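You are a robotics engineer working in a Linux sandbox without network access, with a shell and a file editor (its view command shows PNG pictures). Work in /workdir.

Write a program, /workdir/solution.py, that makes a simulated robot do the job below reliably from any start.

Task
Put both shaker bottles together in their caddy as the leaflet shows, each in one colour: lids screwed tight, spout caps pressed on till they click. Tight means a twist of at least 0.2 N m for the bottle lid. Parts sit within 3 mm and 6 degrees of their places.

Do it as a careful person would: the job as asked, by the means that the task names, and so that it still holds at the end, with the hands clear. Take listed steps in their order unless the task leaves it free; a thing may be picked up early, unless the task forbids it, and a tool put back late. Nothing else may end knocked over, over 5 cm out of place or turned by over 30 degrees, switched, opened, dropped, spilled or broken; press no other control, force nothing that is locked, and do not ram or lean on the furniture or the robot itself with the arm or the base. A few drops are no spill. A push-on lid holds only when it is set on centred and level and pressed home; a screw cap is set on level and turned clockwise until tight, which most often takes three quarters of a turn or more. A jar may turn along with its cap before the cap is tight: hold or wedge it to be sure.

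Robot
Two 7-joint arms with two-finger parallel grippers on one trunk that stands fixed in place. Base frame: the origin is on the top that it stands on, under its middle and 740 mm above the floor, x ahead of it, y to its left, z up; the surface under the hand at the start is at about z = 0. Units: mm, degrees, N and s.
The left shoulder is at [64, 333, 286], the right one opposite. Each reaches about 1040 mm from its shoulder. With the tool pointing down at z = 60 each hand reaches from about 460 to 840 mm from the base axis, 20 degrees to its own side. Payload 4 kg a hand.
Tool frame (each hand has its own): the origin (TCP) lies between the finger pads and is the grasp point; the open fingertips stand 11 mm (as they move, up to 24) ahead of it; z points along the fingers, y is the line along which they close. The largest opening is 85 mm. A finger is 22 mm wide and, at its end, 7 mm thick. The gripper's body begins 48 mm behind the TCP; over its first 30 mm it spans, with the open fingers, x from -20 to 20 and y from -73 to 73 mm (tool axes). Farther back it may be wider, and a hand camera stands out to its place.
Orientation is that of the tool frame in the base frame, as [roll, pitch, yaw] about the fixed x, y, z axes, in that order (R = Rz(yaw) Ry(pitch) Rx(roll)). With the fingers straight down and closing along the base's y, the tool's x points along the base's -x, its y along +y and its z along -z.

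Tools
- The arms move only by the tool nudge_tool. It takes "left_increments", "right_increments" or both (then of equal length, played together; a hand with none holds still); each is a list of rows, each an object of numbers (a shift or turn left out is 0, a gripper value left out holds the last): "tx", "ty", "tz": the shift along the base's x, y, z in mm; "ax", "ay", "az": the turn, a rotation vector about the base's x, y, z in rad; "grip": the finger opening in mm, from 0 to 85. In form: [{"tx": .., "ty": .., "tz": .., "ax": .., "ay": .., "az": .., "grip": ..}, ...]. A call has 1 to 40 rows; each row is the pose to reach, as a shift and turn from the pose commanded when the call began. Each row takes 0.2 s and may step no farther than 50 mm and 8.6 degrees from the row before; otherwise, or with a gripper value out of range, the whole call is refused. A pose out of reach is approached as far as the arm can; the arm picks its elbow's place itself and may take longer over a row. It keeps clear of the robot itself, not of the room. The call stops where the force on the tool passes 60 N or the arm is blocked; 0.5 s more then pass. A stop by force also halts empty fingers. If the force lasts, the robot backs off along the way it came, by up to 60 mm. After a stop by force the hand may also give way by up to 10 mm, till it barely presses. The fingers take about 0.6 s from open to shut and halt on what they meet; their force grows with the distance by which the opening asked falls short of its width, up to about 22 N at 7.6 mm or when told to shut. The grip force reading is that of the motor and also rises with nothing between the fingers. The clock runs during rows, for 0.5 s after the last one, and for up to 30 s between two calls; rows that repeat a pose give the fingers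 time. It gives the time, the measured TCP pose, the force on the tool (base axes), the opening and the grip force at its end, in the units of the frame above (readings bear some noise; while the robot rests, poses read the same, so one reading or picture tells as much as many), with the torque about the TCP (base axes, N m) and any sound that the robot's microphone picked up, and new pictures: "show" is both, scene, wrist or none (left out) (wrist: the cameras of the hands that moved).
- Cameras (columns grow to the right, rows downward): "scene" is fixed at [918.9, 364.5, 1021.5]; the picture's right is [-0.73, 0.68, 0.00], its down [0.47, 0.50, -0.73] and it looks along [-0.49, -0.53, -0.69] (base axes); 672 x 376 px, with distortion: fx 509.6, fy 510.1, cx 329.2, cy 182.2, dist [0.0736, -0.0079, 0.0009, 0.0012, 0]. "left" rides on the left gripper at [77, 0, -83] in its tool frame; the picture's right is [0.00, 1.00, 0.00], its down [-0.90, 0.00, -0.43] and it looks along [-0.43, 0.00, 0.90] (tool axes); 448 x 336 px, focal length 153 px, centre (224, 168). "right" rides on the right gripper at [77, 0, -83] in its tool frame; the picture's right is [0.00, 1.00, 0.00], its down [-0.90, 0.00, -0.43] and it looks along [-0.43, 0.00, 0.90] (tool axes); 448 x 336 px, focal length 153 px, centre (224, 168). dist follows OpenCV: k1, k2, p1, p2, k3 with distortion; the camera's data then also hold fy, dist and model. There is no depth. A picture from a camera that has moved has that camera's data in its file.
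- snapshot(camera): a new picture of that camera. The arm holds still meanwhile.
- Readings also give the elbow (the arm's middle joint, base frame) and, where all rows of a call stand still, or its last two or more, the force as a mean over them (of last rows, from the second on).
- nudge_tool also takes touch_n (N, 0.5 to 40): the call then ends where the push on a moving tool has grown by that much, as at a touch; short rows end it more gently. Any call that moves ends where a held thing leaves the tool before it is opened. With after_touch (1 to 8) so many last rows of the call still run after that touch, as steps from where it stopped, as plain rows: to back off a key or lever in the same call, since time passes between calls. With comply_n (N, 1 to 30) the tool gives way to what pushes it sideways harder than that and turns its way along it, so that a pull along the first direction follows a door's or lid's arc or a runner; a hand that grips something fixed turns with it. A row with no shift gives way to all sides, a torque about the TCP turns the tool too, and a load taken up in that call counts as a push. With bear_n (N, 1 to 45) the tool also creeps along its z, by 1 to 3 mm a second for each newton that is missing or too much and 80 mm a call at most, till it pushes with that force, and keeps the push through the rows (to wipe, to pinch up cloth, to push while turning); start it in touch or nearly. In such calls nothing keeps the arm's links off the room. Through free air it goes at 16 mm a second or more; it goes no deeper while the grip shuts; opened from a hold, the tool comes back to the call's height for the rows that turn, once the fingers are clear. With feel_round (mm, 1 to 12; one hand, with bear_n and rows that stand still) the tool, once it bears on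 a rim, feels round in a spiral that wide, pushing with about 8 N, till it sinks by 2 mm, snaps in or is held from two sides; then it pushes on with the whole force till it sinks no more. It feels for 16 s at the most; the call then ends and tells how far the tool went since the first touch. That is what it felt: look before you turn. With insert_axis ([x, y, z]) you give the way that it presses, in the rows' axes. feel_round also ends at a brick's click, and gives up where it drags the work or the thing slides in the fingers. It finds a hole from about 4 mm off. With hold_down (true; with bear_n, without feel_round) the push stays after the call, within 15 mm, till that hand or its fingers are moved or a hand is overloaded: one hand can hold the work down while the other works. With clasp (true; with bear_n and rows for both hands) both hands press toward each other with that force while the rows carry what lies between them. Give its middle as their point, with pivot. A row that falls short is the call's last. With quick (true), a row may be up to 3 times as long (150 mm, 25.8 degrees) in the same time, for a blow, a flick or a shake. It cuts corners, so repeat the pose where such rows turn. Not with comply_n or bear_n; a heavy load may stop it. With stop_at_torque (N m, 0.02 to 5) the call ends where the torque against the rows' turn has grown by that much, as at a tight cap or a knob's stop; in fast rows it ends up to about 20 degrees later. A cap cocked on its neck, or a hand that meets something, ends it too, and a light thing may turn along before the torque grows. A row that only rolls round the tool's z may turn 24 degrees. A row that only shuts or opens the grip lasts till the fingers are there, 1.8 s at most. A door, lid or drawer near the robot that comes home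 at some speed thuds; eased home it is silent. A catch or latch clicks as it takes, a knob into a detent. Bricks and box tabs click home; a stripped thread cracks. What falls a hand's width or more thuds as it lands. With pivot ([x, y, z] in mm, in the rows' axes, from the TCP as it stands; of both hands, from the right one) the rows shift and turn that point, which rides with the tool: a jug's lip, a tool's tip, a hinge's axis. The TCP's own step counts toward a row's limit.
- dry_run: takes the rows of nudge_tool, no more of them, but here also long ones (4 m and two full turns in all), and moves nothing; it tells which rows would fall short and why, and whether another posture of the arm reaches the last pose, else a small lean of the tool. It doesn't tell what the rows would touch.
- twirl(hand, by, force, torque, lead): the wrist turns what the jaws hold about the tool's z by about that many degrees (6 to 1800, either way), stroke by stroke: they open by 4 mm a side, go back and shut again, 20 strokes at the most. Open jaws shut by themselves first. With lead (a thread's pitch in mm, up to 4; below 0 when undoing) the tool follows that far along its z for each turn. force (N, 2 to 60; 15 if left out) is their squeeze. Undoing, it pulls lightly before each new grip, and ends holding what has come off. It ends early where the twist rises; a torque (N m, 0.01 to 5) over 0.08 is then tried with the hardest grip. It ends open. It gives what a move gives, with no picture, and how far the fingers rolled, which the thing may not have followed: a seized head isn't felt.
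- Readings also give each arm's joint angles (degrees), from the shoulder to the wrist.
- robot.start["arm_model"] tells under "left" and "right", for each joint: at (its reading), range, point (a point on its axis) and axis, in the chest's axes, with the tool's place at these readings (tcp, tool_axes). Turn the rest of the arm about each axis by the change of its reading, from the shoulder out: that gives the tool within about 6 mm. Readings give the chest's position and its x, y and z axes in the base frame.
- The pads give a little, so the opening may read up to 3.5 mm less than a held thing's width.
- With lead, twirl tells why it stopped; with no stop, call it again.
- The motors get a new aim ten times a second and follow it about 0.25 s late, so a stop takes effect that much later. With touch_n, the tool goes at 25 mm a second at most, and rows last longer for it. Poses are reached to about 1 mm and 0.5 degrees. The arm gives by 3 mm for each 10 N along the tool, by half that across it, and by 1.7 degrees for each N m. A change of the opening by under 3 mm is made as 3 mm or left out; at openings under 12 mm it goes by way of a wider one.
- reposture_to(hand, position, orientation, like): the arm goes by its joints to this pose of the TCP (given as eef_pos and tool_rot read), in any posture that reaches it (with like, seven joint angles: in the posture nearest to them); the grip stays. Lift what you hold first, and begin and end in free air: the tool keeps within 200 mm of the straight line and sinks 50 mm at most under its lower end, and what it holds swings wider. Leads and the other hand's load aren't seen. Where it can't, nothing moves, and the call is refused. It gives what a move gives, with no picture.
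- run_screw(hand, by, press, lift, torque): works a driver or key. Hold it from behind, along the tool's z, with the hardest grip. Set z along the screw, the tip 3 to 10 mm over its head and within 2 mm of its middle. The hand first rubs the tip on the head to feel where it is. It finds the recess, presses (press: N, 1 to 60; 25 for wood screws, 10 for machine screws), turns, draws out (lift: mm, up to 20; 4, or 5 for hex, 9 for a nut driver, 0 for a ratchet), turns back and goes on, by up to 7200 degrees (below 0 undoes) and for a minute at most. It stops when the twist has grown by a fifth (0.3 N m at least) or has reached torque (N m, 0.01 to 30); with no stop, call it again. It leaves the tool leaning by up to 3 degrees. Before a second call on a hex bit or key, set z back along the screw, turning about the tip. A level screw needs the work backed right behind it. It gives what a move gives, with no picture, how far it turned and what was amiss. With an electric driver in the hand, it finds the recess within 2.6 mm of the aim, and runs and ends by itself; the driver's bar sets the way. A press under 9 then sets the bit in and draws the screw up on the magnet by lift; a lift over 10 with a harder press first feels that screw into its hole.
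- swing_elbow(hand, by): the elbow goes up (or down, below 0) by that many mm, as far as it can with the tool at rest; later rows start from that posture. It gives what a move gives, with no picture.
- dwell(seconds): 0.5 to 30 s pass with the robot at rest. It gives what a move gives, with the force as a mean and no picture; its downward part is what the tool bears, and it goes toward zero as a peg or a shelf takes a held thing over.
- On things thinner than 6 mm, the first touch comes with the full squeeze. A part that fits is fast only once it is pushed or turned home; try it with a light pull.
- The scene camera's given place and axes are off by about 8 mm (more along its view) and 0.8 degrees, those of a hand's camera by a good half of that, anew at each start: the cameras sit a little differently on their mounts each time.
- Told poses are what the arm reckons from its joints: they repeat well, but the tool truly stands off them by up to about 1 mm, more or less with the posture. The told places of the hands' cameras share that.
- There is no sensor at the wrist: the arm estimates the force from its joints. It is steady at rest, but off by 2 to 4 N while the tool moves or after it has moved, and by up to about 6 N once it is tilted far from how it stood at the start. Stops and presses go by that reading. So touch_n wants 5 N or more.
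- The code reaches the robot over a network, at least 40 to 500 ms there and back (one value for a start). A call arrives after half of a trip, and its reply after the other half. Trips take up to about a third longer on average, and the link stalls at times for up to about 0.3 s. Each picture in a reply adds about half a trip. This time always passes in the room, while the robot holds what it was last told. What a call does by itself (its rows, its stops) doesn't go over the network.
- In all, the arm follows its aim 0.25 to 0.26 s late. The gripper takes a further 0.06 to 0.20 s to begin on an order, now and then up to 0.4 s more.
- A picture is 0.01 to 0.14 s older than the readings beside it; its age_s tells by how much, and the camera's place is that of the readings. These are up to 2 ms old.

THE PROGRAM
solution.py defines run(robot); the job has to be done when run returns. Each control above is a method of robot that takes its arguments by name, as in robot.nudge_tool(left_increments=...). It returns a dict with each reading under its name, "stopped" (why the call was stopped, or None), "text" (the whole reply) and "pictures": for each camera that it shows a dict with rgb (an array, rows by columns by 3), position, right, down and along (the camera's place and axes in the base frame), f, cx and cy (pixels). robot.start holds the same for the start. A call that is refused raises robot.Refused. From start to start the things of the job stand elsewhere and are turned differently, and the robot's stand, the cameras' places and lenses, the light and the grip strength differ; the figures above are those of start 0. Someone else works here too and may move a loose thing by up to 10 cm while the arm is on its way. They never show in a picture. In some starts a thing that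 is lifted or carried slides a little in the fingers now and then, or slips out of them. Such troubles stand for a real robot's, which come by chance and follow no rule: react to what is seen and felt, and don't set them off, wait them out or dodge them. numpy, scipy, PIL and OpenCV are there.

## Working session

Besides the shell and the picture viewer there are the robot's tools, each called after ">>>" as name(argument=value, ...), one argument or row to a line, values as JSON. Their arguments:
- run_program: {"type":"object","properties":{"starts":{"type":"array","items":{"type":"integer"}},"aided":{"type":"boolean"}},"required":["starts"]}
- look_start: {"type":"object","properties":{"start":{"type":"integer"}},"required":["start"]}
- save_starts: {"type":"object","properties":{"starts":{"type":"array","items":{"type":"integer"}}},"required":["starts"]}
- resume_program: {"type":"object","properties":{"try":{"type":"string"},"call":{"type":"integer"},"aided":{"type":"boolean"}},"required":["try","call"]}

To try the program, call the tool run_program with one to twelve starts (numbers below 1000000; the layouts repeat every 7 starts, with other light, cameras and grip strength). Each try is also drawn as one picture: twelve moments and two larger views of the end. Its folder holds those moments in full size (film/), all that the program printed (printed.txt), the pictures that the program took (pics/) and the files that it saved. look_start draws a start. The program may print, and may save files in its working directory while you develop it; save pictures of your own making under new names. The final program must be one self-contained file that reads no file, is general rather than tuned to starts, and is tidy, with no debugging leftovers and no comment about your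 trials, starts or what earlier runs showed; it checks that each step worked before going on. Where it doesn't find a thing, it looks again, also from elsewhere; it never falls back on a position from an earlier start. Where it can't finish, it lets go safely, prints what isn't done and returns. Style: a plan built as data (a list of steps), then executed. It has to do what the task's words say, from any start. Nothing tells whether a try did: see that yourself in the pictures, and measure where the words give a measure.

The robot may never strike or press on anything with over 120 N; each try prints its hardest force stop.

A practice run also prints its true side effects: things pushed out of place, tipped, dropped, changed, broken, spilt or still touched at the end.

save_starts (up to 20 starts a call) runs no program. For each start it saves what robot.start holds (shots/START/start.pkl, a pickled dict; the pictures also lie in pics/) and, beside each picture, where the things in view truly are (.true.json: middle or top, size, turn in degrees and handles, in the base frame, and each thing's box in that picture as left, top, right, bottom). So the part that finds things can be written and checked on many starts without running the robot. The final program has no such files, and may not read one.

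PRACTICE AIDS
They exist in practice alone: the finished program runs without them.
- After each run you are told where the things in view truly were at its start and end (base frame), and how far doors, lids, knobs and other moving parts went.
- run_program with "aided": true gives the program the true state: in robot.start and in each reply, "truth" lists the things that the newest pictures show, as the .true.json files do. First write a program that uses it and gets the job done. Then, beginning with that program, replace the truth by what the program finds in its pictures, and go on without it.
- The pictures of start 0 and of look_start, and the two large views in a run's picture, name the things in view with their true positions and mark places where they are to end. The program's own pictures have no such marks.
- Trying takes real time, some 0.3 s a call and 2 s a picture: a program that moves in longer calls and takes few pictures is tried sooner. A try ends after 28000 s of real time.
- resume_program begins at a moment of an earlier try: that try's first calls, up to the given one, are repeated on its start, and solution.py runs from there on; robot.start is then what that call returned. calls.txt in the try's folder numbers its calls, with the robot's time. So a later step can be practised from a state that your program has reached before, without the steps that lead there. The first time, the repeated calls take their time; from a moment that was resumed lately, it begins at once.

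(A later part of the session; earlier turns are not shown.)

```bash
cd /workdir; cat src/a_base.py src/b_world.py
```

```text
"""Put two shaker bottles together in their caddy. Lengths in mm, angles in degrees."""
from contextlib import suppress
from copy import copy
from dataclasses import dataclass, replace
from functools import lru_cache, partial
from itertools import chain, product

import cv2
import numpy as np
from scipy.spatial import ConvexHull
from scipy.spatial.distance import cdist
from scipy.spatial.transform import Rotation

UP = np.array([0.0, 0.0, 1.0])
SIDES = ("left", "right")


class Trouble(Exception):
    """A step did not work out; it may be tried again."""


# ---------------------------------------------------------------- geometry

def wrap(angle):
    return (angle + 180) % 360 - 180


def unit(vector):
    return vector / max(np.linalg.norm(vector), 1e-9)


def heading(angle):
    return np.array([np.cos(np.radians(angle)), np.sin(np.radians(angle)), 0.0])


def bearing(vector):
    return np.degrees(np.arctan2(vector[1], vector[0]))


def turn(axis, angle):
    return cv2.Rodrigues(np.radians(angle) * np.asarray(axis, float))[0]


def rotvec(matrix):
    return Rotation.from_matrix(matrix).as_rotvec()


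def frame_of(axis):
    """Axes whose third one is the given direction."""
    first = unit(np.cross([0, 1, 0] if abs(axis[1]) < 0.9 else [1, 0, 0], axis))
    return np.c_[first, np.cross(axis, first), axis]


def attitude(yaw, tilt=0.0):
    """Tool axes with level jaws: the camera lies toward yaw, and the wrist leans that way by tilt."""
    return turn(UP, yaw) @ turn([0, 1, 0], tilt) @ np.diag([1.0, -1.0, -1.0])


def yaw_and_tilt(axes):
    yaw = bearing(axes[:, 1]) + 90
    return yaw, np.degrees(np.arctan2(-axes[:, 2] @ heading(yaw), -axes[2, 2]))


def reach_of_tips(opening):
    """How far the fingertips stand ahead of the TCP."""
    return 24 - 13 * (opening / 85) ** 2.4


@lru_cache(maxsize=None)
def hand_spheres(opening):
    """The hand as rows of (x, y, z, radius) in tool axes."""
    tip, half = reach_of_tips(opening), opening / 2
    finger = [(x, half + 4, tip - back, 4) for x in (-7, 0, 7) for back in (4, 13, 22, 31)]
    for x in (-9, 9):
        finger += [(x, half + 10, tip - 44, 10), (x, half + 22, tip - 48, 10),
                   (x, half / 2 + 40, tip / 2 - 61, 11), (x, 57, -75, 12), (x, half / 2 + 9, tip / 2 - 58, 10)]
    finger += [(0, 22, -68, 20), (-42, 12, -94, 17), (-42, 12, -106, 17), (52, 30, -154, 22)]
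    middle = [(0, 0, -68, 20), (83, 0, -95, 22), (55, 0, -105, 15), (52, 0, -154, 22), (0, 0, -270, 48)]
    middle += [(0, 0, z, 42) for z in range(-120, -250, -30)]
    return np.array(finger + [(x, -y, z, r) for x, y, z, r in finger] + middle, float)


def gap(spheres, others):
    """The least distance between two sets of spheres."""
    return (cdist(spheres[:, :3], others[:, :3]) - spheres[:, 3:] - others[:, 3]).min()


class Arm:
    """Kinematics of one arm: a ball shoulder, an elbow and a ball wrist."""

    def __init__(self, start, side):
        model, chest = start["arm_model"][side], np.array(start["chest axes"], float)
        self.side, self.sign = side, 1 if side == "right" else -1
        self.zero, self.limits = np.array(model["at"]), np.array(model["range"])
        self.points = np.array(model["point"]) @ chest + start["chest position"]
        self.axes = np.array([unit(axis) for axis in np.array(model["axis"]) @ chest])
        self.tcp = np.array(model["tcp"]) @ chest + start["chest position"]
        self.tool = (np.array(model["tool_axes"]) @ chest).T
        self.shoulder = np.r_[self.points[0, :2], self.points[1, 2]]
        pivots = np.vstack([self.points[1::2], self.tcp])
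        self.upper, self.fore, self.hand = np.linalg.norm(np.diff(pivots, axis=0), axis=1)

    def forward(self, joints):
        """The posture that these joint angles give."""
        axes, shift, places = np.eye(3), np.zeros(3), []
        for point, axis, angle in zip(self.points, self.axes, joints - self.zero):
            places.append(axes @ point + shift)
            axes = axes @ turn(axis, angle)
            shift = places[-1] - axes @ point
        along, upper = unit(places[5] - self.shoulder), places[3] - self.shoulder
        swivel = np.degrees(np.arctan2(upper @ np.cross(UP, along), upper @ (UP - along[2] * along)))
        return Posture(self, axes @ self.tcp + shift, axes @ self.tool, np.array(joints), places[3], swivel)

    def inverse(self, place, axes, swivel=0.0, flip=False):
        """The posture for a tool pose, with the elbow swivelled from its highest place."""
        rough = self.forward(self.ideal(place, axes, swivel, flip))
        joints = self.ideal(2 * place - rough.place, axes, swivel, flip) if rough.slack() > -15 else rough.joints
        return Posture(self, np.array(place, float), axes, joints, rough.elbow, swivel)

    def ideal(self, place, axes, swivel, flip):
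        """Joint angles of an arm without the small offsets between its links."""
        line = place - self.hand * axes[:, 2] - self.shoulder
        span, along = np.linalg.norm(line), unit(line)
        bend = np.degrees(np.arccos(np.clip(
            (span ** 2 - self.upper ** 2 - self.fore ** 2) / (2 * self.upper * self.fore), -1, 1)))
        aside = turn(along, -swivel) @ unit(UP - along[2] * along)
        run = np.clip((span ** 2 + self.upper ** 2 - self.fore ** 2) / (2 * span * self.upper), -1, 1)
        upper, hinge = run * along + np.sqrt(1 - run ** 2) * aside, np.cross(aside, along)
        frame = np.c_[np.cross(hinge, upper), hinge, upper]
        wrist = (frame @ turn([0, 1, 0], bend)).T @ axes * [-1, -1, 1]
        joints = np.r_[self.euler(frame), bend, self.euler(wrist)]
        if abs(joints[2]) > 90:
            joints[:3] = wrap(joints[0] + 180), -joints[1], wrap(joints[2] + 180)
        if flip:
            joints[4:] = wrap(joints[4] + 180), -joints[5], wrap(joints[6] + 180)
        joints[::2] *= self.sign * np.array([1, -1, -1, -1])
        return joints

    @staticmethod
    def euler(m):
        return np.degrees([np.arctan2(m[1, 2], m[0, 2]), np.arccos(np.clip(m[2, 2], -1, 1)),
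                           np.arctan2(m[2, 1], -m[2, 0])])

    def column(self):
        return np.array([[*self.shoulder[:2], height, 50] for height in range(25, 300, 50)])

    def outward(self, place):
        return bearing(place - self.shoulder)


@dataclass
class Posture:
    arm: Arm
    place: np.ndarray
    axes: np.ndarray
    joints: np.ndarray
    elbow: np.ndarray
    swivel: float

    def shifted(self, shift):
        return self.arm.inverse(self.place + shift, self.axes, self.swivel, self.joints[5] < 0)

    def slack(self):
        """Degrees left to the nearest joint limit, or to a stretched elbow or wrist."""
        low, high = self.arm.limits.T
        return min((self.joints - low).min(), (high - self.joints).min(),
                   self.joints[3] - 20, abs(self.joints[5]) - 15)

    def hand(self, opening):
        spheres = hand_spheres(round(opening)).copy()
        spheres[:, :3] = spheres[:, :3] @ self.axes.T + self.place
        return spheres

    def links(self):
        wrist = self.place - self.arm.hand * self.axes[:, 2]
        line = np.vstack([np.linspace(wrist, self.elbow, 7), np.linspace(self.elbow, self.arm.shoulder, 9)[1:]])
        return np.c_[line, [54] + [48] * 5 + [70] * 9]


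def apart(first, second):
    """The least distance between two arms, each given as the spheres of its hand and of its links."""
    return min(gap(np.vstack(first), second[0]), gap(first[0], second[1]), gap(first[1], second[1]) - 30)


def block(middle, top, radius=0.0, half=(0.0, 0.0), yaw=0.0):
    """An upright box with rounded corners that stands on the table."""
    return np.r_[middle[:2], heading(yaw)[:2], half, radius, top]


def clearance(spheres, blocks):
    """The least distance from spheres to the blocks."""
    x, y, cos, sin, length, width, radius, top = blocks.T
    dx, dy = spheres[:, :1] - x, spheres[:, 1:2] - y
    a, b = abs(dx * cos + dy * sin) - length, abs(dy * cos - dx * sin) - width
    side = np.hypot(a.clip(0), b.clip(0)) + np.maximum(a, b).clip(None, 0) - radius
    over = spheres[:, 2:3] - top
    return (np.hypot(side.clip(0), over.clip(0)) + np.maximum(side, over).clip(None, 0) - spheres[:, 3:]).min()


# ---------------------------------------------------------------- the things

CADDY_HALF, CADDY_TOP, WELL_FLOOR = (95.0, 45.0), 34.0, 10.0
TRAY_FLOOR, TRAY_RIM = 4.0, 15.0
BOTTLE_RADIUS = {"yellow": 25.5, "teal": 29.0}
BOTTLE_HEIGHT = {"yellow": 96.0, "teal": 116.0}
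WELL_OFFSET = {"yellow": 50.0, "teal": -50.0}
ENTRY_DEPTH = {"bottle": CADDY_TOP - WELL_FLOOR, "ball": 3.0, "grid": 14.0, "lid": 6.0, "cap": 8.0}
BOTTLE_FLOOR, LID_TRAVEL = 5.0, 6.0
TRAY_HALVES = {"bottle tray": (95.0, 120.0), "lid tray": (95.0, 135.0)}
RING = np.array([heading(angle) for angle in np.arange(0, 360, 7.5)])


def profile(kind, colour):
    """A part as convex sections, each a list of (radius, height above the foot)."""
    r, h = BOTTLE_RADIUS[colour], BOTTLE_HEIGHT[colour]
    return {
        "bottle": [[(r - 2, 0), (r - 0.3, 3), (r - 0.3, h - 15), (r - 3, h - 13)], [(r - 3, h - 13), (r - 2.7, h)]],
        "ball": [[(14 * np.sin(a), 14 - 14 * np.cos(a)) for a in np.linspace(0, np.pi, 17)]],
        "grid": [[(r - 6, 0), (r - 6, 4.7)], [(5.5, 4), (5.5, 25)]],
        "lid": [[(r + 1, 0), (r + 1, 17), (11, 22)], [(11.5, 22), (11.5, 35)]],
        "cap": [[(15, 0), (15, 14), (13, 16)]],
    }[kind]


def rings(kind, colour):
    """The round edges that show from above within its outline, each as (radius, height above the foot)."""
    r, h = BOTTLE_RADIUS[colour], BOTTLE_HEIGHT[colour]
    return {"bottle": [(r - 8, h - ENTRY_DEPTH["grid"])], "grid": [(r - 10, 4.0), (5.5, 25.0)], "lid": [(8.2, 35.0)]}.get(kind, [])


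def lathe(section):
    return np.vstack([radius * RING + height * UP for radius, height in section])


def slab(half, top, corner=0.0):
    """The corners of a box that stands on the table, rounded as seen from above."""
    rim = np.sign(RING + 1e-6)[:, :2] * (np.array(half) - corner) + corner * RING[:, :2]
    return np.vstack([np.c_[rim, np.full(len(rim), height)] for height in (4, top)])


class Thing:
    """A rigid thing: convex pieces and flat hollows in its own axes, and where it stands."""
    colour, tone, hollows, height, buried = None, "grey", (), 0.0, -1.0
    fitted = disturbed = plain = False

    def __init__(self, name):
        self.name, self.foot, self.frame = name, None, np.eye(3)

    def __str__(self):
        return self.name

    def placed(self, points):
        return points @ self.frame.T + self.foot

    @property
    def axis(self):
        return self.frame[:, 2]

    @property
    def yaw(self):
        return bearing(self.frame[:, 0])

    @property
    def top(self):
        return self.foot + self.height * self.axis

    @property
    def middle(self):
        return self.foot + self.height / 2 * self.axis


class Part(Thing):
    def __init__(self, kind, colour):
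        super().__init__(f"ball for the {colour} bottle" if kind == "ball" else f"{colour} {kind}")
        self.kind, self.colour, self.tone = kind, colour, colour
        self.sections = [np.array(section, float) for section in profile(kind, colour)]
        self.pieces = [lathe(section) for section in self.sections]
        self.hollows = [lathe([ring]) for ring in rings(kind, colour)]
        self.radius, self.height = np.vstack(self.sections).max(axis=0)

    @property
    def width(self):
        """Its width between the fingers; an upright grid is taken by its knob."""
        return 2 * (self.sections[-1][0, 0] if self.kind == "grid" and self.upright else self.radius)

    @property
    def upright(self):
        return self.axis[2] > 0.97

    @property
    def plain(self):
        """Whether its colour does not set it off from what lies behind it."""
        return self.kind == "ball" or self.fitted and self.kind in ("grid", "cap")

    @property
    def buried(self):
        """The height below which its outline is hidden in its seat."""
        return {"bottle": ENTRY_DEPTH["bottle"] + 2, "grid": 7}.get(self.kind, -1) if self.fitted else -1

    def rests(self):
        """The ways it can lie on a level floor, as (tilt, height of its middle)."""
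        half = np.vstack(self.sections) - [0, self.height / 2]
        hull = ConvexHull(np.vstack([half, half * [-1, 1]]))
        return [(np.degrees(np.arctan2(abs(out), -up)), -offset) for ends, (out, up, offset) in zip(hull.simplices, hull.equations)
                if out > -0.01 and np.linalg.norm(np.subtract(*hull.points[ends])) > 12]

    def blocks(self):
        if self.upright:
            return [block(self.foot, self.foot[2] + top, radius)
                    for radius, top in (section.max(axis=0) for section in self.sections)]
        lean = np.linalg.norm(self.axis[:2])
        top = max(self.foot[2], self.top[2]) + self.radius * lean
        if lean < 0.7:
            return [block(self.middle, top, self.radius)]
        return [block(self.middle, top, 0, (self.height / 2, self.radius), bearing(self.axis))]


class Caddy(Thing):
    kind, tone, half, height = "caddy", "dark", CADDY_HALF, CADDY_TOP
    pieces = [slab(CADDY_HALF, CADDY_TOP)]
    hollows = [lathe([(radius + 1, CADDY_TOP)]) + WELL_OFFSET[colour] * heading(0) for colour, radius in BOTTLE_RADIUS.items()]

    def well(self, colour):
        return self.placed(np.array([WELL_OFFSET[colour], 0, WELL_FLOOR]))

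    def blocks(self):
        return [block(self.foot, self.height, 0, self.half, self.yaw)]


class Tray(Thing):
    kind, height = "tray", TRAY_RIM

    def __init__(self, name, half):
        super().__init__(name)
        self.half, self.pieces = np.array(half), [slab(half, TRAY_RIM, 18)]

    def holds(self, place, margin=0.0):
        return self.foot is not None and (abs((place - self.foot) @ self.frame)[:2] < self.half - margin).all()

    def blocks(self):
        (length, width), (along, across, _) = self.half - 3, self.frame.T
        return [block(self.foot + sign * offset, TRAY_RIM, 3, half, self.yaw) for sign in (-1, 1)
                for offset, half in ((length * along, (0, width)), (width * across, (length, 0)))]


class Fingertips(Thing):
    """The ends of the wide-open fingers, in tool axes."""
    kind, buried = "fingertips", 1.0
    pieces = [np.array([(x * width, side * y, z) for x in (-1, 1) for y in (42.6, 49.9)
                        for width, z in ((10.3, 0), (10.3, 8.5), (8.5, 10.7))]) for side in (-1, 1)]

    def __init__(self, posture):
        super().__init__(self.kind)
        self.foot, self.frame = posture.place, posture.axes


def rectangle(middle, half, yaw):
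    return np.array([middle[:2] + (a * half[0] * heading(yaw) + b * half[1] * heading(yaw + 90))[:2]
                     for a, b in ((1, 1), (-1, 1), (-1, -1), (1, -1))])


class World:
    """What is known of the table top, and how near the arms come to it."""

    def __init__(self, arms):
        self.parts = {(kind, colour): Part(kind, colour)
                      for kind in ("bottle", "ball", "grid", "lid", "cap") for colour in BOTTLE_RADIUS}
        self.caddy, self.trays = Caddy("caddy"), [Tray(*item) for item in TRAY_HALVES.items()]
        self.columns = {side: block(arm.shoulder, arm.shoulder[2] + 45, 56) for side, arm in arms.items()}
        self.mast = [block((10, 0), 115, 65), *(block((45 - top / 4, 0), top, 35) for top in range(250, 1000, 150))]
        shoulders = np.array([arm.shoulder[:2] for arm in arms.values()])
        self.fence = np.array([shoulders.min(axis=0) - [280, 140], shoulders.max(axis=0) + [600, 140]])

    def widen(self, places, margin):
        """Note that no wall stands near these places; beyond the fence one may."""
        points = np.vstack([self.fence, *(place[:2] + side * margin for place in places for side in (-1, 1))])
        self.fence = np.array([points.min(axis=0), points.max(axis=0)])

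    def within(self, spheres):
        """The least distance from spheres to the fence."""
        return (np.minimum(spheres[:, :2] - self.fence[0], self.fence[1] - spheres[:, :2]) - spheres[:, 3:]).min()

    def things(self):
        """All things whose place is known."""
        return [thing for thing in (self.caddy, *self.trays, *self.parts.values()) if thing.foot is not None]

    def stack(self, colour):
        """The bottle of this colour with what has been fitted to it."""
        return [part for part in self.parts.values() if part.colour == colour and part.fitted]

    def support(self, part):
        """The thing that the part goes into or onto."""
        return self.caddy if part.kind == "bottle" else self.parts["lid" if part.kind == "cap" else "bottle", part.colour]

    def seat(self, part):
        """Where the part's foot belongs when the hand lets it go."""
        if part.kind == "bottle":
            return self.caddy.well(part.colour)
        return self.support(part).top - ENTRY_DEPTH[part.kind] * UP

    def set_in(self, part):
        """Note that the part has been let go at its seat."""
        part.foot, part.frame, part.fitted, part.disturbed = self.seat(part), np.eye(3), True, False
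        if part.kind == "ball":
            part.foot[2] = WELL_FLOOR + BOTTLE_FLOOR
        elif part.kind == "grid":
            self.support(part).hollows = [part.hollows[0] + (part.foot[2] - WELL_FLOOR) * UP]

    def floor(self, place):
        return TRAY_FLOOR if any(tray.holds(place) for tray in self.trays) else 0.0

    def free_spots(self, part):
        """Spots on the trays with room for the part, the roomiest first, and the spot where it last was."""
        others = np.array([item for thing in self.things() if thing is not part for item in thing.blocks()])
        spots = [tray.placed(np.array([x, y, TRAY_FLOOR])) for tray in self.trays
                 for x, y in product(*(np.linspace(42 - half, half - 42, 5) for half in tray.half))]
        rated = [(clearance(np.r_[spot, part.radius][None], others), spot) for spot in spots]
        spots = [spot for free, spot in sorted(rated, key=lambda item: -item[0]) if free > 8]
        return spots + [np.r_[part.middle[:2], self.floor(part.middle)]]

    def room(self, without=()):
        """A function that gives the least distance from spheres to anything but these parts."""
        blocks = [*self.mast, *self.columns.values()]
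        floors = [block((0, 0), 0, 0, (3000, 3000))]
        floors += [block(tray.foot, TRAY_FLOOR, 0, tray.half, tray.yaw) for tray in self.trays if tray.foot is not None]
        strays = [thing for thing in self.things() if thing.colour and not (thing.fitted or self.floor(thing.middle))]
        corners = [rectangle(thing.middle, getattr(thing, "half", (70, 70)), thing.yaw) for thing in self.things() if thing not in strays]
        blocks += [item for thing in self.things() if thing not in without for item in thing.blocks()]
        blocks, floors = np.array(blocks), np.array(floors)
        edges = ConvexHull(np.vstack(corners)).equations if corners else np.array([[0, 0, 1e3]])

        def distance(spheres):
            # Beyond the work area other things may stand, such as the leaflet: keep above a slope there.
            beyond = (spheres[:, :2] @ edges[:, :2].T + edges[:, 2]).max(axis=1)
            for stray in strays:
                beyond = np.minimum(beyond, np.linalg.norm(spheres[:, :2] - stray.middle[:2], axis=1) - 90)
            slope = np.maximum(spheres[:, 2] - 270, (spheres[:, 2] - 2 * (beyond - 60)) / np.sqrt(5))
            floor = clearance(spheres, floors) + 3
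            return min(clearance(spheres, blocks), floor, (slope - spheres[:, 3]).min(), self.within(spheres))
        return distance
```

```bash
cd /workdir; cat src/c_sight.py; cat src/dev.py
```

```text
# ---------------------------------------------------------------- fitting outlines to pictures

def sample(image, pixels):
    pixels = np.asarray(pixels, np.float32)
    grid = pixels.reshape(len(pixels), -1, 2)
    values = cv2.remap(image, grid, None, cv2.INTER_LINEAR, borderMode=cv2.BORDER_REPLICATE)
    return values.reshape(pixels.shape[:-1] + image.shape[2:])


def ramp(values, low, high):
    return np.clip((values - low) / (high - low), 0, 1)


class View:
    """A picture of a hand's camera; error is that camera's offset, turn and zoom from what is told of it."""

    def __init__(self, picture, error, posture, spheres):
        self.picture, self.error, self.posture = picture, error, posture
        self.axes = np.c_[picture["right"], picture["down"], picture["along"]]
        self.centre, self.focal = np.array([picture["cx"], picture["cy"]]) - 0.5, picture["f"]
        self.rgb = cv2.GaussianBlur(picture["rgb"].astype(np.float32), (0, 0), 0.6)
        red, green, blue = np.log(self.rgb + 12).transpose(2, 0, 1)
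        # Wood, shadows and the colour of the light all lie along one warm-to-cool line; the parts lie off it.
        glare = ramp(self.rgb[..., 0], 235, 255)
        off = green - blue - 1.6 * (red - green) - 0.25 * glare
        vivid = (off - np.median(off) - 0.1).clip(0) / 0.22
        self.tones = {"yellow": vivid * ramp(red - green + 0.06 * glare, -0.02, 0.06),
                      "teal": vivid * ramp(red - blue, 0.5, 0.35), "dark": -green, "grey": blue - red - green}
        self.robot_depth = np.full(red.shape, 1e4, np.float32)
        for *centre, radius in sorted(spheres, key=lambda sphere: -self.distance(sphere[:3])):
            if (centre - self.eye) @ self.axes[:, 2] > radius + 10:
                rim = centre + radius * RING[::4] @ frame_of(unit(centre - self.eye)).T
                self.fill(self.robot_depth, self.project(rim), self.distance(centre) - radius)

    @property
    def eye(self):
        return self.picture["position"] + self.axes @ self.error[:3]

    def distance(self, points):
        return np.linalg.norm(points - self.eye, axis=-1)

    def robot(self, distance):
        """The pixels in which the robot is nearer than this."""
        return np.uint8(self.robot_depth < distance)

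    def project(self, points, error=None):
        error = self.error if error is None else error
        local = ((points - self.picture["position"]) @ self.axes - error[:3]) @ turn(error[3:6], 1)
        return self.centre + self.focal * (1 + error[6] / 100) * local[..., :2] / local[..., 2:].clip(5)

    def on_level(self, pixel, height):
        """The point at this height that the pixel shows."""
        ray = self.axes @ turn(self.error[3:6], 1) @ np.r_[(pixel - self.centre) / self.focal, 1]
        return self.eye + ray * (height - self.eye[2]) / min(ray[2], -1e-3)

    @staticmethod
    def fill(mask, pixels, value=1):
        corners = cv2.convexHull((8 * pixels.clip(-2000, 2000)).astype(np.int32))
        cv2.fillConvexPoly(mask, corners, value, shift=3)

    def silhouette(self, things):
        mask = self.robot(0)
        for thing in things:
            for piece in thing.pieces:
                self.fill(mask, self.project(thing.placed(piece)))
        return mask

    def hue(self, thing, cover):
        """How well the thing's colour fills its outline without reaching beyond it, from 0 to 1."""
        own = self.silhouette([thing])
        within, around = own > cover, cv2.dilate(own, np.ones((9, 9))) > cv2.dilate(own, np.ones((3, 3))) | cover
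        if not (thing.colour and within.any() and around.any()):
            return 1.0
        if thing.kind == "ball":
            # The steel ball has no colour of its own, but a glint that outshines all round it.
            white, rim = self.rgb.min(axis=2) + 12, cv2.dilate(own, np.ones((3, 3))) > own
            return ramp(white[within].max() / np.percentile(white[rim], 90), 1.2, 1.7)
        if thing.plain:
            # A cap is evenly bright, whereas an open spout shows dark.
            return 1.0 if thing.kind == "grid" else ramp(np.divide(*np.percentile(self.rgb[within, 1], [10, 70])), 0.45, 0.7)
        tone = self.tones[thing.colour].clip(0, 1)
        return ramp(tone[within].mean() - tone[around].mean(), 0.2, 0.6) * self.way_round(thing)

    def way_round(self, part):
        """A bottle or cap has much the same outline either way round, but its open end is darker within than on the rim."""
        facing, on_end = unit(self.eye - part.middle) @ part.axis, abs(part.axis[2]) > 0.97
        if not (part.disturbed and abs(facing) > 0.45 and (part.kind == "cap" or part.kind == "bottle" and on_end)):
            return 1.0
        end, ring = part.top if facing > 0 else part.foot, part.radius * RING @ part.frame.T
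        rim, within = (sample(self.rgb[..., 1], self.project(end + share * ring)) for share in (0.87, 0.6))
        closed = ramp(np.percentile(within, 20) / (np.median(rim) + 1), *((0.87, 1.01) if on_end else (0.6, 0.76)))
        return 1 - 0.4 * abs(closed - ((facing > 0) == (part.kind == "cap")))

    def inside(self, pixels, margin=3):
        return ((pixels > margin) & (pixels < np.array(self.robot_depth.shape[::-1]) - 1 - margin)).all(axis=-1)

    def outline(self, thing, cover):
        """The visible outline: points in the thing's axes, normals in the picture, which lie on hollows, and its share."""
        facing = not thing.colour or unit(self.eye - thing.top) @ thing.axis > 0.8
        own, found, total = self.silhouette([thing]), [], 0
        for piece, hollow in [(piece, False) for piece in thing.pieces] + [(ring, True) for ring in thing.hollows if facing]:
            pixels = self.project(thing.placed(piece))
            loop = cv2.convexHull(pixels.astype(np.float32), returnPoints=False).ravel()
            sides = pixels[np.roll(loop, -1)] - pixels[loop]
            lengths = np.linalg.norm(sides, axis=1) + 1e-9
            run = np.r_[0, np.cumsum(lengths)]
            marks = np.linspace(0, run[-1], int(min(run[-1] / 1.5, 120)) + 1, endpoint=False)
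            side = np.searchsorted(run, marks, "right") - 1
            share = ((marks - run[side]) / lengths[side])[:, None]
            points = (1 - share) * piece[loop[side]] + share * piece[np.roll(loop, -1)[side]]
            normals = sides[side, ::-1] * [1, -1] / lengths[side, None]
            beside = self.project(thing.placed(points)) + 2 * normals
            outer = (hollow | ~self.inside(beside) | (sample(own, beside) == 0)) & (points[:, 2] > thing.buried)
            free = outer & self.inside(beside) & (sample(cover, beside) == 0)
            found.append((points[free], normals[free], np.full(free.sum(), hollow)))
            total += outer.sum()
        points, normals, hollow = map(np.concatenate, zip(*found))
        return points, normals, hollow, len(points) / max(total, 1)

    def edges(self, thing, cover, reach):
        """Look for the thing's outline within reach pixels of where it is thought to be."""
        points, normals, hollow, share = self.outline(thing, cover)
        if len(points) < 8:
            return Edges(self, thing, points[:0], normals[:0], normals[:0], 1, 0.0)
        pixels, steps = self.project(thing.placed(points)), np.arange(-2 * reach - 4, 2 * reach + 5) / 2
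        across = pixels[:, None] + steps[:, None] * normals[:, None]
        colours = sample(self.rgb, across)
        change = np.linalg.norm(colours[:, 2:] - colours[:, :-2], axis=2)
        tone = sample(self.tones[thing.tone], across).clip(None, 1 if thing.kind == "bottle" else 4)
        strength = np.where(hollow[:, None] | thing.plain,
                            ramp(change / (colours[:, 1:-1].mean(axis=2) + 20), 0.04, 0.22),
                            ramp(tone[:, :-2] - tone[:, 2:], 0.03, 0.4 if thing.colour else 0.15))
        steps, rows = steps[1:-1], np.arange(len(points))
        shifts = np.mgrid[-reach:reach + 0.1:0.5, -reach:reach + 0.1:0.5].reshape(2, -1)
        shifts = shifts[:, np.hypot(*shifts) <= reach]
        support = cv2.blur(strength, (3, 1))[rows[:, None], np.rint(2 * (normals @ shifts - steps[0])).astype(int)]
        expected = normals @ shifts[:, np.argmax(support.mean(axis=0) - 0.002 * np.hypot(*shifts))]
        likely = cv2.blur(strength, (3, 1)) * np.sqrt(change) * np.exp(-(steps - expected[:, None]) ** 2 / 4.5)
        peaks = (change[:, 1:-1] >= change[:, :-2]) & (change[:, 1:-1] > change[:, 2:])
        best = np.argmax(likely[:, 1:-1] * peaks, axis=1) + 1
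        before, at, after = (change[rows, best + offset] for offset in (-1, 0, 1))
        found = steps[best] + 0.25 * (after - before) / np.maximum(2 * at - before - after, 1e-3)
        good = peaks[rows, best - 1] & (likely[rows, best] > 0.5)
        return Edges(self, thing, points[good], normals[good], (pixels + found[:, None] * normals)[good],
                     len(points), share)


@dataclass
class Edges:
    """Outline points of a thing, and where one picture shows them."""
    view: View
    thing: Thing
    points: np.ndarray
    normals: np.ndarray
    pixels: np.ndarray
    sought: int
    share: float

    def misses(self, pose=None, error=None):
        foot, frame = pose or (self.thing.foot, self.thing.frame)
        return ((self.view.project(self.points @ frame.T + foot, error) - self.pixels) * self.normals).sum(axis=1)

    @property
    def quality(self):
        """The share of the outline that the picture shows where it should be."""
        return np.exp(-(self.misses() / 1.2) ** 2).sum() / self.sought


def moved(thing, change):
    """The thing's pose after a shift and a turn about its middle."""
    spin = turn(change[3:], 1)
    return thing.middle + change[:3] + spin @ (thing.foot - thing.middle), spin @ thing.frame


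def solve(misses, size):
    """The change that best removes the misses; each unknown is likely within 1, and stray edges count for little."""
    start, change = misses(np.zeros(size)), np.zeros(size)
    slopes = np.array([100 * (misses(step) - start) for step in np.eye(size) / 100])
    for scale in (3, 2, 1, 0.7, 0.5, 0.5, 0.5):
        weighted = slopes / (1 + ((start + change @ slopes) / scale) ** 2)
        change = np.linalg.solve(weighted @ slopes.T + np.eye(size), -weighted @ start)
    return change


def fit(thing, freedom, reach, *sights):
    """Move the thing onto its outline in each sight, a view and its cover; freedom holds likely changes of its pose."""
    origin = copy(thing)
    for span in (reach, 2, 1):
        found = [view.edges(thing, cover, span) for view, cover in sights]
        change = solve(lambda x: np.concatenate([edges.misses(moved(origin, x @ freedom)) for edges in found]), len(freedom))
        thing.foot, thing.frame = moved(origin, change @ freedom)
    return found[0]


import pickle, time, io, zlib, base64, traceback
np.set_printoptions(precision=1, suppress=True, linewidth=200)
_log = open('log.txt', 'w'); _shots = []; _t0 = time.time()
def note(*a): print('%6.1f' % _cell[0].state['t'] if _cell else '', '#%d' % _n[0], *a, file=_log, flush=True)
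_cell = []; _n = [0]; _truth = [None]
_NAMES = {'bottle': 'shaker bottle', 'ball': 'mixing ball', 'grid': 'strainer grid', 'lid': 'bottle lid', 'cap': 'spout cap', 'caddy': 'bottle caddy'}
def _versus(thing):
    ts = [t for t in _truth[0] or [] if 'size' in t and t['name'] == _NAMES.get(thing.kind)]
    if not ts: return ''
    t = min(ts, key=lambda t: np.linalg.norm(t['centre'] - thing.middle))
    return '%s err %s tilt %s/%.1f' % (thing, (thing.middle - t['centre']).round(1), t['tilt'] if thing.kind != 'ball' else '', np.degrees(np.arccos(np.clip(thing.axis[2], -1, 1)))) + (' yaw %.1f' % wrap(thing.yaw - t['yaw']) if thing.kind == 'caddy' else '')
class _Robot:
    def __init__(self, robot): self._r = robot
    def __getattr__(self, n): return getattr(self._r, n)
    def snapshot(self, camera):
        r = self._r.snapshot(camera=camera); cell = _cell[0]; _n[0] += 1; _truth[0] = r.get('truth')
        hands = {h.side: dict(place=h.place, axes=h.axes, opening=h.opening, joints=h.reading('joint angles'), load=h.load and (h.load[0].kind, h.load[0].colour, h.load[1], h.load[2])) for h in cell.hands}
        P = dict(r['pictures'][camera]); P['rgb'] = cv2.imencode('.png', P['rgb'])[1]
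        world = {t.name: (t.foot.copy(), t.frame.copy(), t.fitted, t.disturbed) for t in cell.world.things()}
        _shots.append(dict(side=camera, tag=[f.name for f in traceback.extract_stack()[-5:-2]], picture=P, truth=r.get('truth'), hands=hands, t=cell.state['t'], call=_n[0], world=world, errors={k: v.copy() for k, v in cell.eyes.errors.items()}))
        if r.get('heard'): note('HEARD in snapshot', r.get('heard'))
        return r
def dump():
    pickle.dump(_shots, open('shots.pkl', 'wb')); note('real time', round(time.time()-_t0), 'cpu', round(time.process_time()))
_call = Cell.call
def _logged(self, name, **k):
    s = _call(self, name, **k); _n[0] += 1
    side = k.get('hand') or ('left' if 'left_increments' in k else 'right'); L = self.state
    opts = {a: b for a, b in k.items() if a in ('touch_n', 'bear_n', 'stop_at_torque', 'feel_round')}
    extra = [l for l in L['text'].split('\n') if l and not l.startswith(('left_', 'right_', 'left joints', 'right joints', 'chest', 't:', 'stopped in'))]
    note('   .', name[:3], side[0], len(k.get(side+'_increments', [])), L[side+'_eef_pos'], np.round(yaw_and_tilt(Rotation.from_euler('xyz', L[side+'_tool_rot'], degrees=True).as_matrix())), 'F', L[side+'_contact_force'], 'w', L[side+'_gripper_width'], 'q', np.round(L[side+'_joint angles']).astype(int), opts or '', (s or '')[:110], str(extra)[:200] if extra else '')
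    return s
Cell.call = _logged
_look, _height = Eyes.look, Eyes.height
def _looked(self, hand, thing, view):
    r = _look(self, hand, thing, view)
    note('LOOK', r, _versus(thing), '| HELD ' + _versus(hand.load[0]) if hand.load else '')
    return r
def _heighted(self, hand, part):
    r = _height(self, hand, part)
    ts = [t for t in _truth[0] or [] if t['name'] == 'bottle lid' and np.linalg.norm(t['centre'] - part.middle) < 30]
    if ts: note('TRUE lid', round(ts[0]['centre'][2] - part.height / 2, 2), 'yaw', ts[0]['yaw'], 'tilt', ts[0]['tilt'])
    return r
_search = Eyes.search
def _searched(self, thing):
    r = _search(self, thing); note('SEARCH', r, _versus(thing), thing.foot, thing.axis.round(2).tolist(), thing.disturbed)
    return r
Eyes.look, Eyes.height, Eyes.search = _looked, _heighted, _searched

RESUME = None; SPOIL = {}; SKIP = (); DROP = ()
_follow = Hand.follow; _dropped = set()
def _dropping(self, stops):
    part = self.load and self.load[0]
    if part and part.kind in DROP and part.name not in _dropped and part.upright:
        _dropped.add(part.name)
        share = np.random.default_rng(int(self.cell.state['t'] * 10)).uniform(0, 1)
        if np.linalg.norm(stops[0].place - self.place) > 1: self.move(stops[0].place, step=20)
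        goals = [(i.place, i.axes) for a, b in zip(stops, stops[1:]) for i in between(a, b, 4)]
        self.play(self.line(*goals[:max(int(share * len(goals)), 1)], step=30, swing=8))
        note('DROP', part, round(share, 2), self.place); self.grip(part.width + 15); self.grip(0)
    _follow(self, stops)
Hand.follow = _dropping
_ORDER = [(k, c) for k in ('bottle', 'ball', 'grid', 'lid', 'cap') for c in BOTTLE_RADIUS]
def checkpoint(cell, skill, parts):
    index = 1 + _ORDER.index((parts[0].kind, parts[0].colour)) if parts else 0 if skill is survey else 11
    note('STEP', index, skill.__name__, *parts)
    if cell.failures: return
    class P(pickle.Pickler):
        def persistent_id(self, o):
            if o is cell.robot: return 'robot'
            if o is cell.state: return 'state'
            if isinstance(o, type) and globals().get(o.__name__) is o and o.__module__ == __name__: return o.__name__
    f = io.BytesIO(); P(f).dump((cell, index, _n[0])); open('step%02d.bin' % index, 'wb').write(f.getvalue())
    if index in SPOIL: _spoil(cell, parts[0], *SPOIL.pop(index))
def _spoil(cell, part, t1, t2):
    global grasps, resting_tilts
    keep = grasps, resting_tilts
    grasps = lambda cell, part: [(w[0] + abs(t - t1), h, w[2], w[3]) for h in cell.hands for t in (t1, t1 * 0.7, t1 * 0.4, 0) for w in stances(h, partial(grasp_place, part, part.foot), t, openings_for(part), 110, [part])]
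    resting_tilts = lambda part, axis: [t2, t2 * 0.85, t2 * 0.7, t2 * 0.5]
    try:
        note('SPOIL', part); set_down(cell, fetch(cell, part)); note('SPOILT')
    finally: grasps, resting_tilts = keep
def begin(robot):
    if RESUME is None: return Cell(robot), 0
    class U(pickle.Unpickler):
        def persistent_load(self, n): return robot if n == 'robot' else robot.start if n == 'state' else globals()[n]
    cell, index, _n[0] = U(io.BytesIO(zlib.decompress(base64.b64decode(RESUME)))).load()
    return cell, index
def run(robot):
    cell, first = begin(_Robot(robot)); _cell[:] = [cell]
    try:
        for index, (name, skill, kind) in enumerate(PLAN):
            if index < (first + 1) // 2 or kind in SKIP: continue
            if 'finish' in SKIP and kind: skill = install
            if carry_out(cell, skill, kind):
                print('NOT DONE', name); note('NOT DONE'); break
        else: print('DONE')
    except Exception:
        note(traceback.format_exc()); print(traceback.format_exc())
    finally:
        dump()
```

```bash
cd /workdir; cat src/c_eyes.py
```

```text
# ---------------------------------------------------------------- finding things

MAP = np.moveaxis(np.mgrid[-350:750:3.0, -1100:1100:3.0, 0:1][..., 0], 0, -1)
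CAMERA_ERROR = np.array([2, 2, 3, 0.15, 0.15, 0.15, 0.1])
SEEN, PLAIN_SEEN = 0.33, {"ball": 0.2, "grid": 0.45, "cap": 0.2}


def enough(thing):
    """The least quality of a fit at which the thing counts as seen."""
    return PLAIN_SEEN[thing.kind] if thing.plain else SEEN


def peaks(scores, spacing, count):
    """The indices of the highest local peaks."""
    found = np.argwhere((scores >= cv2.dilate(scores, np.ones((spacing, spacing)))) & (scores > 0))
    return found[np.argsort(-scores[tuple(found.T)])[:count]]


def posed(thing, middle, frame):
    """A copy of the thing, posed with its middle here."""
    guess = copy(thing)
    guess.frame, guess.foot = frame, middle - thing.height / 2 * frame[:, 2]
    return guess


def holder_guesses(view, thing):
    """Where the rims of a tray or of the caddy match the edges on a map of the table."""
    level = MAP + thing.height * UP
    pixels = view.project(level)
    seen = view.inside(pixels) & (sample(view.robot_depth, pixels) > view.distance(level))
    slopes = np.gradient(cv2.GaussianBlur(sample(view.tones["dark"], pixels), (0, 0), 1.5))
    slopes = [slope * seen / (np.hypot(*slopes) + 0.03) for slope in slopes]
    yaws, scores = range(0, 180, 5), []
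    for yaw in yaws:
        shape = np.zeros((121, 121), np.float32)
        for index, piece in enumerate([*thing.pieces, *thing.hollows]):
            view.fill(shape, (piece @ turn(UP, yaw).T)[:, 1::-1] / 3 + 60, 3 if index else 1)
        rims = np.gradient(cv2.GaussianBlur(shape, (0, 0), 1))
        scores.append(sum(cv2.filter2D(slope, -1, rim) for slope, rim in zip(slopes, rims)))
    for spot in map(tuple, peaks(np.max(scores, axis=0), 15, 3)):
        yaw = yaws[np.argmax([score[spot] for score in scores])]
        for flip in (0, 180) if thing.hollows else (0,):
            yield posed(thing, MAP[spot] + thing.height / 2 * UP, turn(UP, yaw + flip))


def ball_guesses(view, ball, world, cover):
    """Where small bright spots without colour show."""
    white = view.rgb.min(axis=2)
    glints = np.max([cv2.GaussianBlur(white, (0, 0), size) - cv2.GaussianBlur(white, (0, 0), 3 * size)
                     for size in (1.5, 3)], axis=0)
    for pixel in peaks(glints * (cover == 0), 9, 25)[:, ::-1]:
        middle = view.on_level(pixel, world.floor(view.on_level(pixel, ball.radius)) + ball.radius)
        if view.distance(middle) < 600:
            yield posed(ball, middle, np.eye(3))


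def part_guesses(view, part, world, cover):
    """Poses in which the part fills a patch of its colour; one that was dropped may lie any way up."""
    def filling(patch, centre, tilt, height, yaw):
        aim = centre
        for _ in range(3):
            level = world.floor(view.on_level(aim, height + TRAY_FLOOR)) + height
            guess = posed(part, view.on_level(aim, level), turn(UP, yaw) @ turn([0, 1, 0], tilt))
            shown = np.uint8(view.silhouette([guess]) > cover)
            aim = aim + (centre - centroid(shown) if shown.any() else 0)
        return (shown & patch).sum() / (shown | patch).sum(), guess

    patches = cv2.morphologyEx(np.uint8(view.tones[part.colour] > 0.5), cv2.MORPH_CLOSE, np.ones((3, 3))) > cover
    for contour in cv2.findContours(np.uint8(patches), cv2.RETR_EXTERNAL, cv2.CHAIN_APPROX_SIMPLE)[0]:
        patch = np.uint8(cv2.drawContours(0 * cover, [contour], 0, 1, -1) > cover)
        for tilt, height in part.rests() if patch.sum() > 35 else ():
            if tilt == 0 or part.disturbed:
                fills = [filling(patch, centroid(patch), tilt, height, yaw) for yaw in range(0, 360, 15 if tilt % 180 else 360)]
                yield from (guess for share, guess in sorted(fills, key=lambda item: -item[0])[:4] if share > 0.55)


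def centroid(mask):
    moments = cv2.moments(mask, True)
    return np.array([moments["m10"], moments["m01"]]) / moments["m00"]


def freedom(thing, shift):
    """How a thing that rests on something may have moved, by about so many millimetres."""
    rows = np.diag([shift, shift, 0, 0, 0, shift / 2])
    if not thing.colour:
        return rows[[0, 1, 5]]
    if abs(thing.axis[2]) > 0.999 and not thing.disturbed or thing.kind == "ball":
        return rows[:2]
    return np.vstack([rows[:2], np.r_[UP, 0, 0, 0], np.c_[np.zeros((3, 3)), np.diag([1.5, 1.5, 8])]])


class Eyes:
    """Finds the things with the hands' cameras and keeps the world up to date."""

    def __init__(self, cell):
        self.cell, self.world = cell, cell.world
        self.errors = {side: np.zeros(7) for side in SIDES}

    def view(self, hand):
        picture = self.cell.robot.snapshot(camera=hand.side)["pictures"][hand.side]
        spheres = [np.vstack([item.posture.hand(item.opening), item.posture.links()[1:], item.arm.column()]) for item in self.cell.hands]
        return View(picture, self.errors[hand.side], hand.posture, np.vstack(spheres))

    def cover(self, view, thing):
        """The pixels in which the thing's outline can't be made out."""
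        def hides(part):
            if part.kind == "ball" or part.plain and part.kind == "grid" or part.name == thing.name:
                return False
            if thing.plain and thing.fitted and part.colour == thing.colour:
                return False
            return not thing.colour or part.colour == thing.colour or view.distance(part.middle) < view.distance(thing.middle)
        parts = [part for part in self.world.things() if part.colour and hides(part)]
        return view.robot(view.distance(thing.middle)) | view.silhouette(parts)

    def match(self, view, thing, shift, rows=None):
        """Fit the thing to the picture; returns how well it shows there, and how much of it can."""
        cover, reach = self.cover(view, thing), np.clip(1.5 * shift * view.focal / view.distance(thing.middle), 2, 16)
        edges = fit(thing, freedom(thing, shift) if rows is None else rows, int(reach), (view, cover))
        return edges.quality * view.hue(thing, cover), edges.share

    def guesses(self, view, thing, sought):
        if not thing.colour:
            return holder_guesses(view, thing)
        known = [part for part in self.world.things() if part.colour and part not in sought]
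        cover = view.robot(view.eye[2]) | view.silhouette(known)
        return (ball_guesses if thing.kind == "ball" else part_guesses)(view, thing, self.world, cover)

    def likelihood(self, thing, guess, doubt):
        """Parts start out on the trays, and things mostly stay near to where they were."""
        if thing.foot is not None:
            return 1 - doubt * ramp(np.linalg.norm((guess.foot - thing.foot)[:2]), 150, 400)
        return 1.0 if not thing.colour or self.world.floor(guess.middle) else 0.5

    def find(self, things, views, doubt=0.65):
        """Place those of the things that the pictures agree on; returns the others."""
        rated, missing = [], list(things)
        for thing, view in product(things, views):
            for guess in self.guesses(view, thing, things):
                quality, share = self.match(view, guess, 8)
                if quality > enough(thing) and share > 0.5:
                    others = [self.match(other, copy(guess), 8) for other in views if other is not view]
                    qualities, shares = np.array([(quality, share), *others]).T
                    score = qualities @ shares ** 2 / (shares @ shares + 0.2)
                    rated.append((score * self.likelihood(thing, guess, doubt), thing, guess))
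        for score, thing, guess in sorted(rated, key=lambda item: -item[0]):
            rivals = [other for other in self.world.things() if other not in missing and bool(other.colour) == bool(thing.colour)]
            spacing = min([np.linalg.norm(other.middle - guess.middle) for other in rivals], default=np.inf)
            if thing in missing and score > enough(thing) and spacing > (25 if thing.colour else 110):
                note("found", thing, round(score, 2), guess.foot, guess.axis)
                thing.foot, thing.frame = guess.foot, guess.frame
                missing.remove(thing)
        return missing

    def align(self, side, views):
        """Find roughly how the camera is shifted on the hand from how its fingertips show."""
        rated = [(0.6, np.zeros(3))]
        for view, depth in product(views[:4], range(-24, 25, 6)):
            tips = Fingertips(view.posture)
            tips.foot = tips.foot + depth * view.axes[:, 2]
            quality = fit(tips, 5 * np.eye(6)[:3], 14, (view, view.robot(0))).quality
            rated.append((quality, (view.posture.place - tips.foot) @ view.axes))
        self.errors[side][:3] += max(rated, key=lambda item: item[0])[1]
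        note("aligned", side, self.errors[side].round(1).tolist(), round(max(item[0] for item in rated), 2))

    def calibrate(self, side, views):
        """Find the camera's true place on the hand from its fingertips and from near views of the same things."""
        def poses(x):
            changes = x[7:].reshape(-1, 3) @ np.diag([10, 10, 0, 0, 0, 1])[[0, 1, 5]]
            return [moved(thing, change) for (thing, _), change in zip(groups, changes)]

        def misses(x):
            error = rough + x[:7] * CAMERA_ERROR
            seen = [edges.misses(pose, error) * (0.3 if thing.kind == "bottle" else 1)
                    for pose, (thing, found) in zip(poses(x), groups) for edges in found]
            return np.concatenate(seen + 3 * [edges.misses(None, error) for edges in tips])

        self.align(side, views)
        rough = self.errors[side].copy()
        for reach in (10, 2, 1):
            tips = [fit(Fingertips(view.posture), reach * np.eye(6)[:3], reach + 1, (view, view.robot(0))) for view in views]
            tips = [replace(edges, thing=Fingertips(edges.view.posture)) for edges in tips if edges.quality > 0.6]
            groups = []
            for thing in self.world.things():
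                near = [view for view in views if view.distance(thing.middle) < 400 and not thing.plain]
                found = [fit(copy(thing), freedom(thing, reach), reach, (view, self.cover(view, thing))) for view in near]
                if found := [edges for edges in found if edges.quality > 0.5 and edges.share > 0.5]:
                    groups.append((thing, found))
            if not (tips or groups):
                raise Trouble(f"the {side} camera shows nothing to go by")
            change = solve(misses, 7 + 3 * len(groups))
            self.errors[side][:] = rough + change[:7] * CAMERA_ERROR
            for (thing, _), pose in zip(groups, poses(change)):
                thing.foot, thing.frame = pose
        note("calibrated", side, self.errors[side].round(2).tolist(), len(tips), len(groups), np.median(abs(misses(change))).round(2))

    def views_from(self, hand, place, offset, yaws):
        """Pictures with the tool at an offset from the place toward each yaw, where there is room for the hand."""
        for yaw in yaws:
            goal = hand.arm.inverse(place + offset * heading(yaw), attitude(yaw))
            if goal.slack() > 3 and hand.room(85, self.cell.rest(self.cell.other(hand)))(goal) > 15:
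                self.cell.use(hand).travel(goal)
                yield self.view(hand)

    def views_of(self, hand, spot, height=260, rolls=(-45, 45)):
        """Pictures from above the spot."""
        return self.views_from(hand, np.r_[spot[:2], height], -25, hand.arm.outward(spot) + np.array(rolls))

    def views_round(self, hand, swings=(65, 0, -65)):
        """Pictures from high up, with the arm swung toward the other one by these angles."""
        yaws = hand.arm.sign * (np.array(swings) + self.cell.variation())
        return self.views_from(hand, np.r_[hand.arm.shoulder[:2], 330], 350, yaws)

    def survey(self):
        """Find all things, and calibrate both cameras on them."""
        world, views = self.world, []
        balls = [part for part in world.parts.values() if part.kind == "ball"]
        groups = [world.trays, [world.caddy], [part for part in world.parts.values() if part not in balls]]
        for hand in self.cell.hands:
            hand.rise(max(340 - hand.place[2], 1))
            hand.grip(85)
        for hand in self.cell.hands[::-1]:
            if any(groups) or self.cell.failures:
                views += (far := list(self.views_round(hand, (65, 0))))
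                self.align(hand.side, far)
                self.find(groups[0], views)
                world.widen([tray.foot for tray in world.trays if tray.foot is not None], 300)
                views += self.views_round(hand, (-65,))
                groups = [self.find(group, views) for group in groups]
        for hand in self.cell.hands:
            spots = [thing.middle for thing in world.things() if not thing.colour]
            near = [view for spot in spots for view in self.views_of(hand, spot, 170, (-60, 60, 0))]
            self.calibrate(hand.side, near or [self.view(hand)])
            views += near
        if missing := [thing for group in (*groups, balls) for thing in self.find(group, views)]:
            raise Trouble("not found: " + ", ".join(map(str, missing)))
        for part in world.parts.values():
            part.foot[2] = world.floor(part.foot)

    def search(self, thing):
        """Look for a thing that is not where it was, first from nearby and then from all round."""
        hands = sorted((hand for hand in self.cell.hands if not hand.load), key=lambda hand: np.linalg.norm(hand.place - thing.middle))
        tours = [self.views_of(hand, thing.middle) for hand in hands] + list(map(self.views_round, hands))
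        thing.disturbed = bool(thing.colour)
        taken = []
        for views in map(list, tours):
            taken.append(views)
            for view in views:
                self.review(view, [thing])
            if self.recover(thing, views, 0.65):
                return True
        # Only now is it likely to have rolled far away.
        return not thing.plain and any(self.recover(thing, views, 0.35) for views in taken)

    def recover(self, thing, views, doubt):
        """Place a lost thing if these pictures show it."""
        if self.find([thing], views, doubt):
            return False
        if thing.colour:
            self.settle(thing, views)
        return True

    def settle(self, part, views):
        """Tell whether a part that was found anew rests on another thing, or stands plumb on the floor."""
        def quality(guess):
            return np.mean([view.edges(guess, cover, 1).quality for view, cover in sights])

        raised, sights = copy(part), [(view, self.cover(view, part)) for view in views]
        for reach in (5, 3, 2):
            fit(raised, np.diag([5, 5, 10, 6, 6, 6]), reach, *sights)
        middle = np.r_[part.middle[:2], self.world.floor(part.middle) + part.height / 2]
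        if raised.middle[2] > part.middle[2] + 7 and quality(raised) > quality(part) + 0.1:
            part.foot, part.frame = raised.foot, raised.frame
        elif abs(part.axis[2]) > 0.996 and abs(part.middle[2] - middle[2]) < 2.5:
            plumb = posed(part, middle, turn([1, 0, 0], 0 if part.upright else 180))
            part.foot, part.frame, part.disturbed = plumb.foot, plumb.frame, False

    def review(self, view, apart_from):
        """Find anew the loose things that the picture should show well and does not."""
        moved_away = []
        for thing in self.world.things():
            loaded = thing is self.world.caddy and any(map(self.world.stack, BOTTLE_RADIUS))
            held = any(hand.load and hand.load[0] is thing for hand in self.cell.hands)
            if not (thing in apart_from or thing.fitted or loaded or held) and view.distance(thing.middle) < 330:
                guess = copy(thing)
                quality, share = self.match(view, guess, 5)
                if share > 0.8 and quality < enough(thing):
                    note("doubt", thing, round(quality, 2), round(share, 2))
                    moved_away.append(thing)
                elif share > 0.8 and np.linalg.norm(guess.foot - thing.foot) > 4:
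                    thing.foot, thing.frame = guess.foot, guess.frame
        self.find(moved_away, [view])

    def look(self, hand, thing, view):
        """Measure the thing, and what the hand holds, in the hand's picture; tells whether the thing shows."""
        if hand.load:
            self.measure_load(hand, view)
        guess, turned = copy(thing), posed(thing, thing.middle, thing.frame * [1, -1, -1])
        quality, _ = self.match(view, guess, 4)
        if thing.disturbed and (rival := self.match(view, turned, 4)[0]) > quality + 0.09:
            quality, guess = rival, turned
        note("look", thing, round(quality, 2), round(_, 2), guess.foot - thing.foot)
        self.review(view, [thing])
        if quality < enough(thing):
            return not thing.fitted and not self.find([thing], [view])
        if not thing.fitted:
            thing.foot, thing.frame = guess.foot, guess.frame
        elif not thing.plain:
            shift = guess.foot - thing.foot
            for part in self.world.stack(thing.colour):
                part.foot = part.foot + shift
        return True

    def measure_load(self, hand, view):
        """See how the held part lies in the fingers; it may have slid down or swung."""
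        part, foot, axis = hand.load
        part.foot, part.frame = hand.place + hand.axes @ foot, frame_of(hand.axes @ axis)
        across, jaws = unit(np.cross(hand.axes[:, 1], UP)), hand.axes[:, 1]
        fits = []
        for slide, swing in ((0.4, 0.3), (5, {"bottle": 3, "grid": 2}.get(part.kind, 0.7))):
            rows = np.array([np.r_[across, 0, 0, 0], np.r_[0.7 * jaws, 0, 0, 0], np.r_[slide * UP, 0, 0, 0], np.r_[0, 0, 0, swing * jaws]])
            for drop in np.arange(0, part.height / 2.5 + 2, 8) if slide > 1 else (0,):
                guess = posed(part, part.middle - drop * UP, part.frame)
                fits.append((self.match(view, guess, slide + 2, rows)[0], guess))
        note("load", part, [(round(q, 2), (hand.axes.T @ (g.foot - part.foot)).round(1).tolist(), round(np.degrees(np.cross(part.axis, g.axis) @ jaws), 1)) for q, g in fits])
        quality, guess = max([(fits[0][0] + 0.15, fits[0][1]), *fits[1:]], key=lambda item: item[0])
        if quality > SEEN:
            part.foot, part.frame = guess.foot, guess.frame
            hand.load = part, hand.axes.T @ (part.foot - hand.place), hand.axes.T @ part.axis
        elif not part.plain:
            raise Trouble(f"the {part} lies askew in the fingers")

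    def height(self, hand, part):
        """The height of the part's foot as this hand's camera sees it from the side, or None."""
        guess = copy(part)
        quality, _ = self.match(self.view(hand), guess, 4, np.diag([1.5, 1.5, 4, 0, 0, 0])[:3])
        note("height", round(quality, 2), round(_, 2), guess.foot.round(2).tolist())
        return guess.foot[2] if quality > SEEN else None
```

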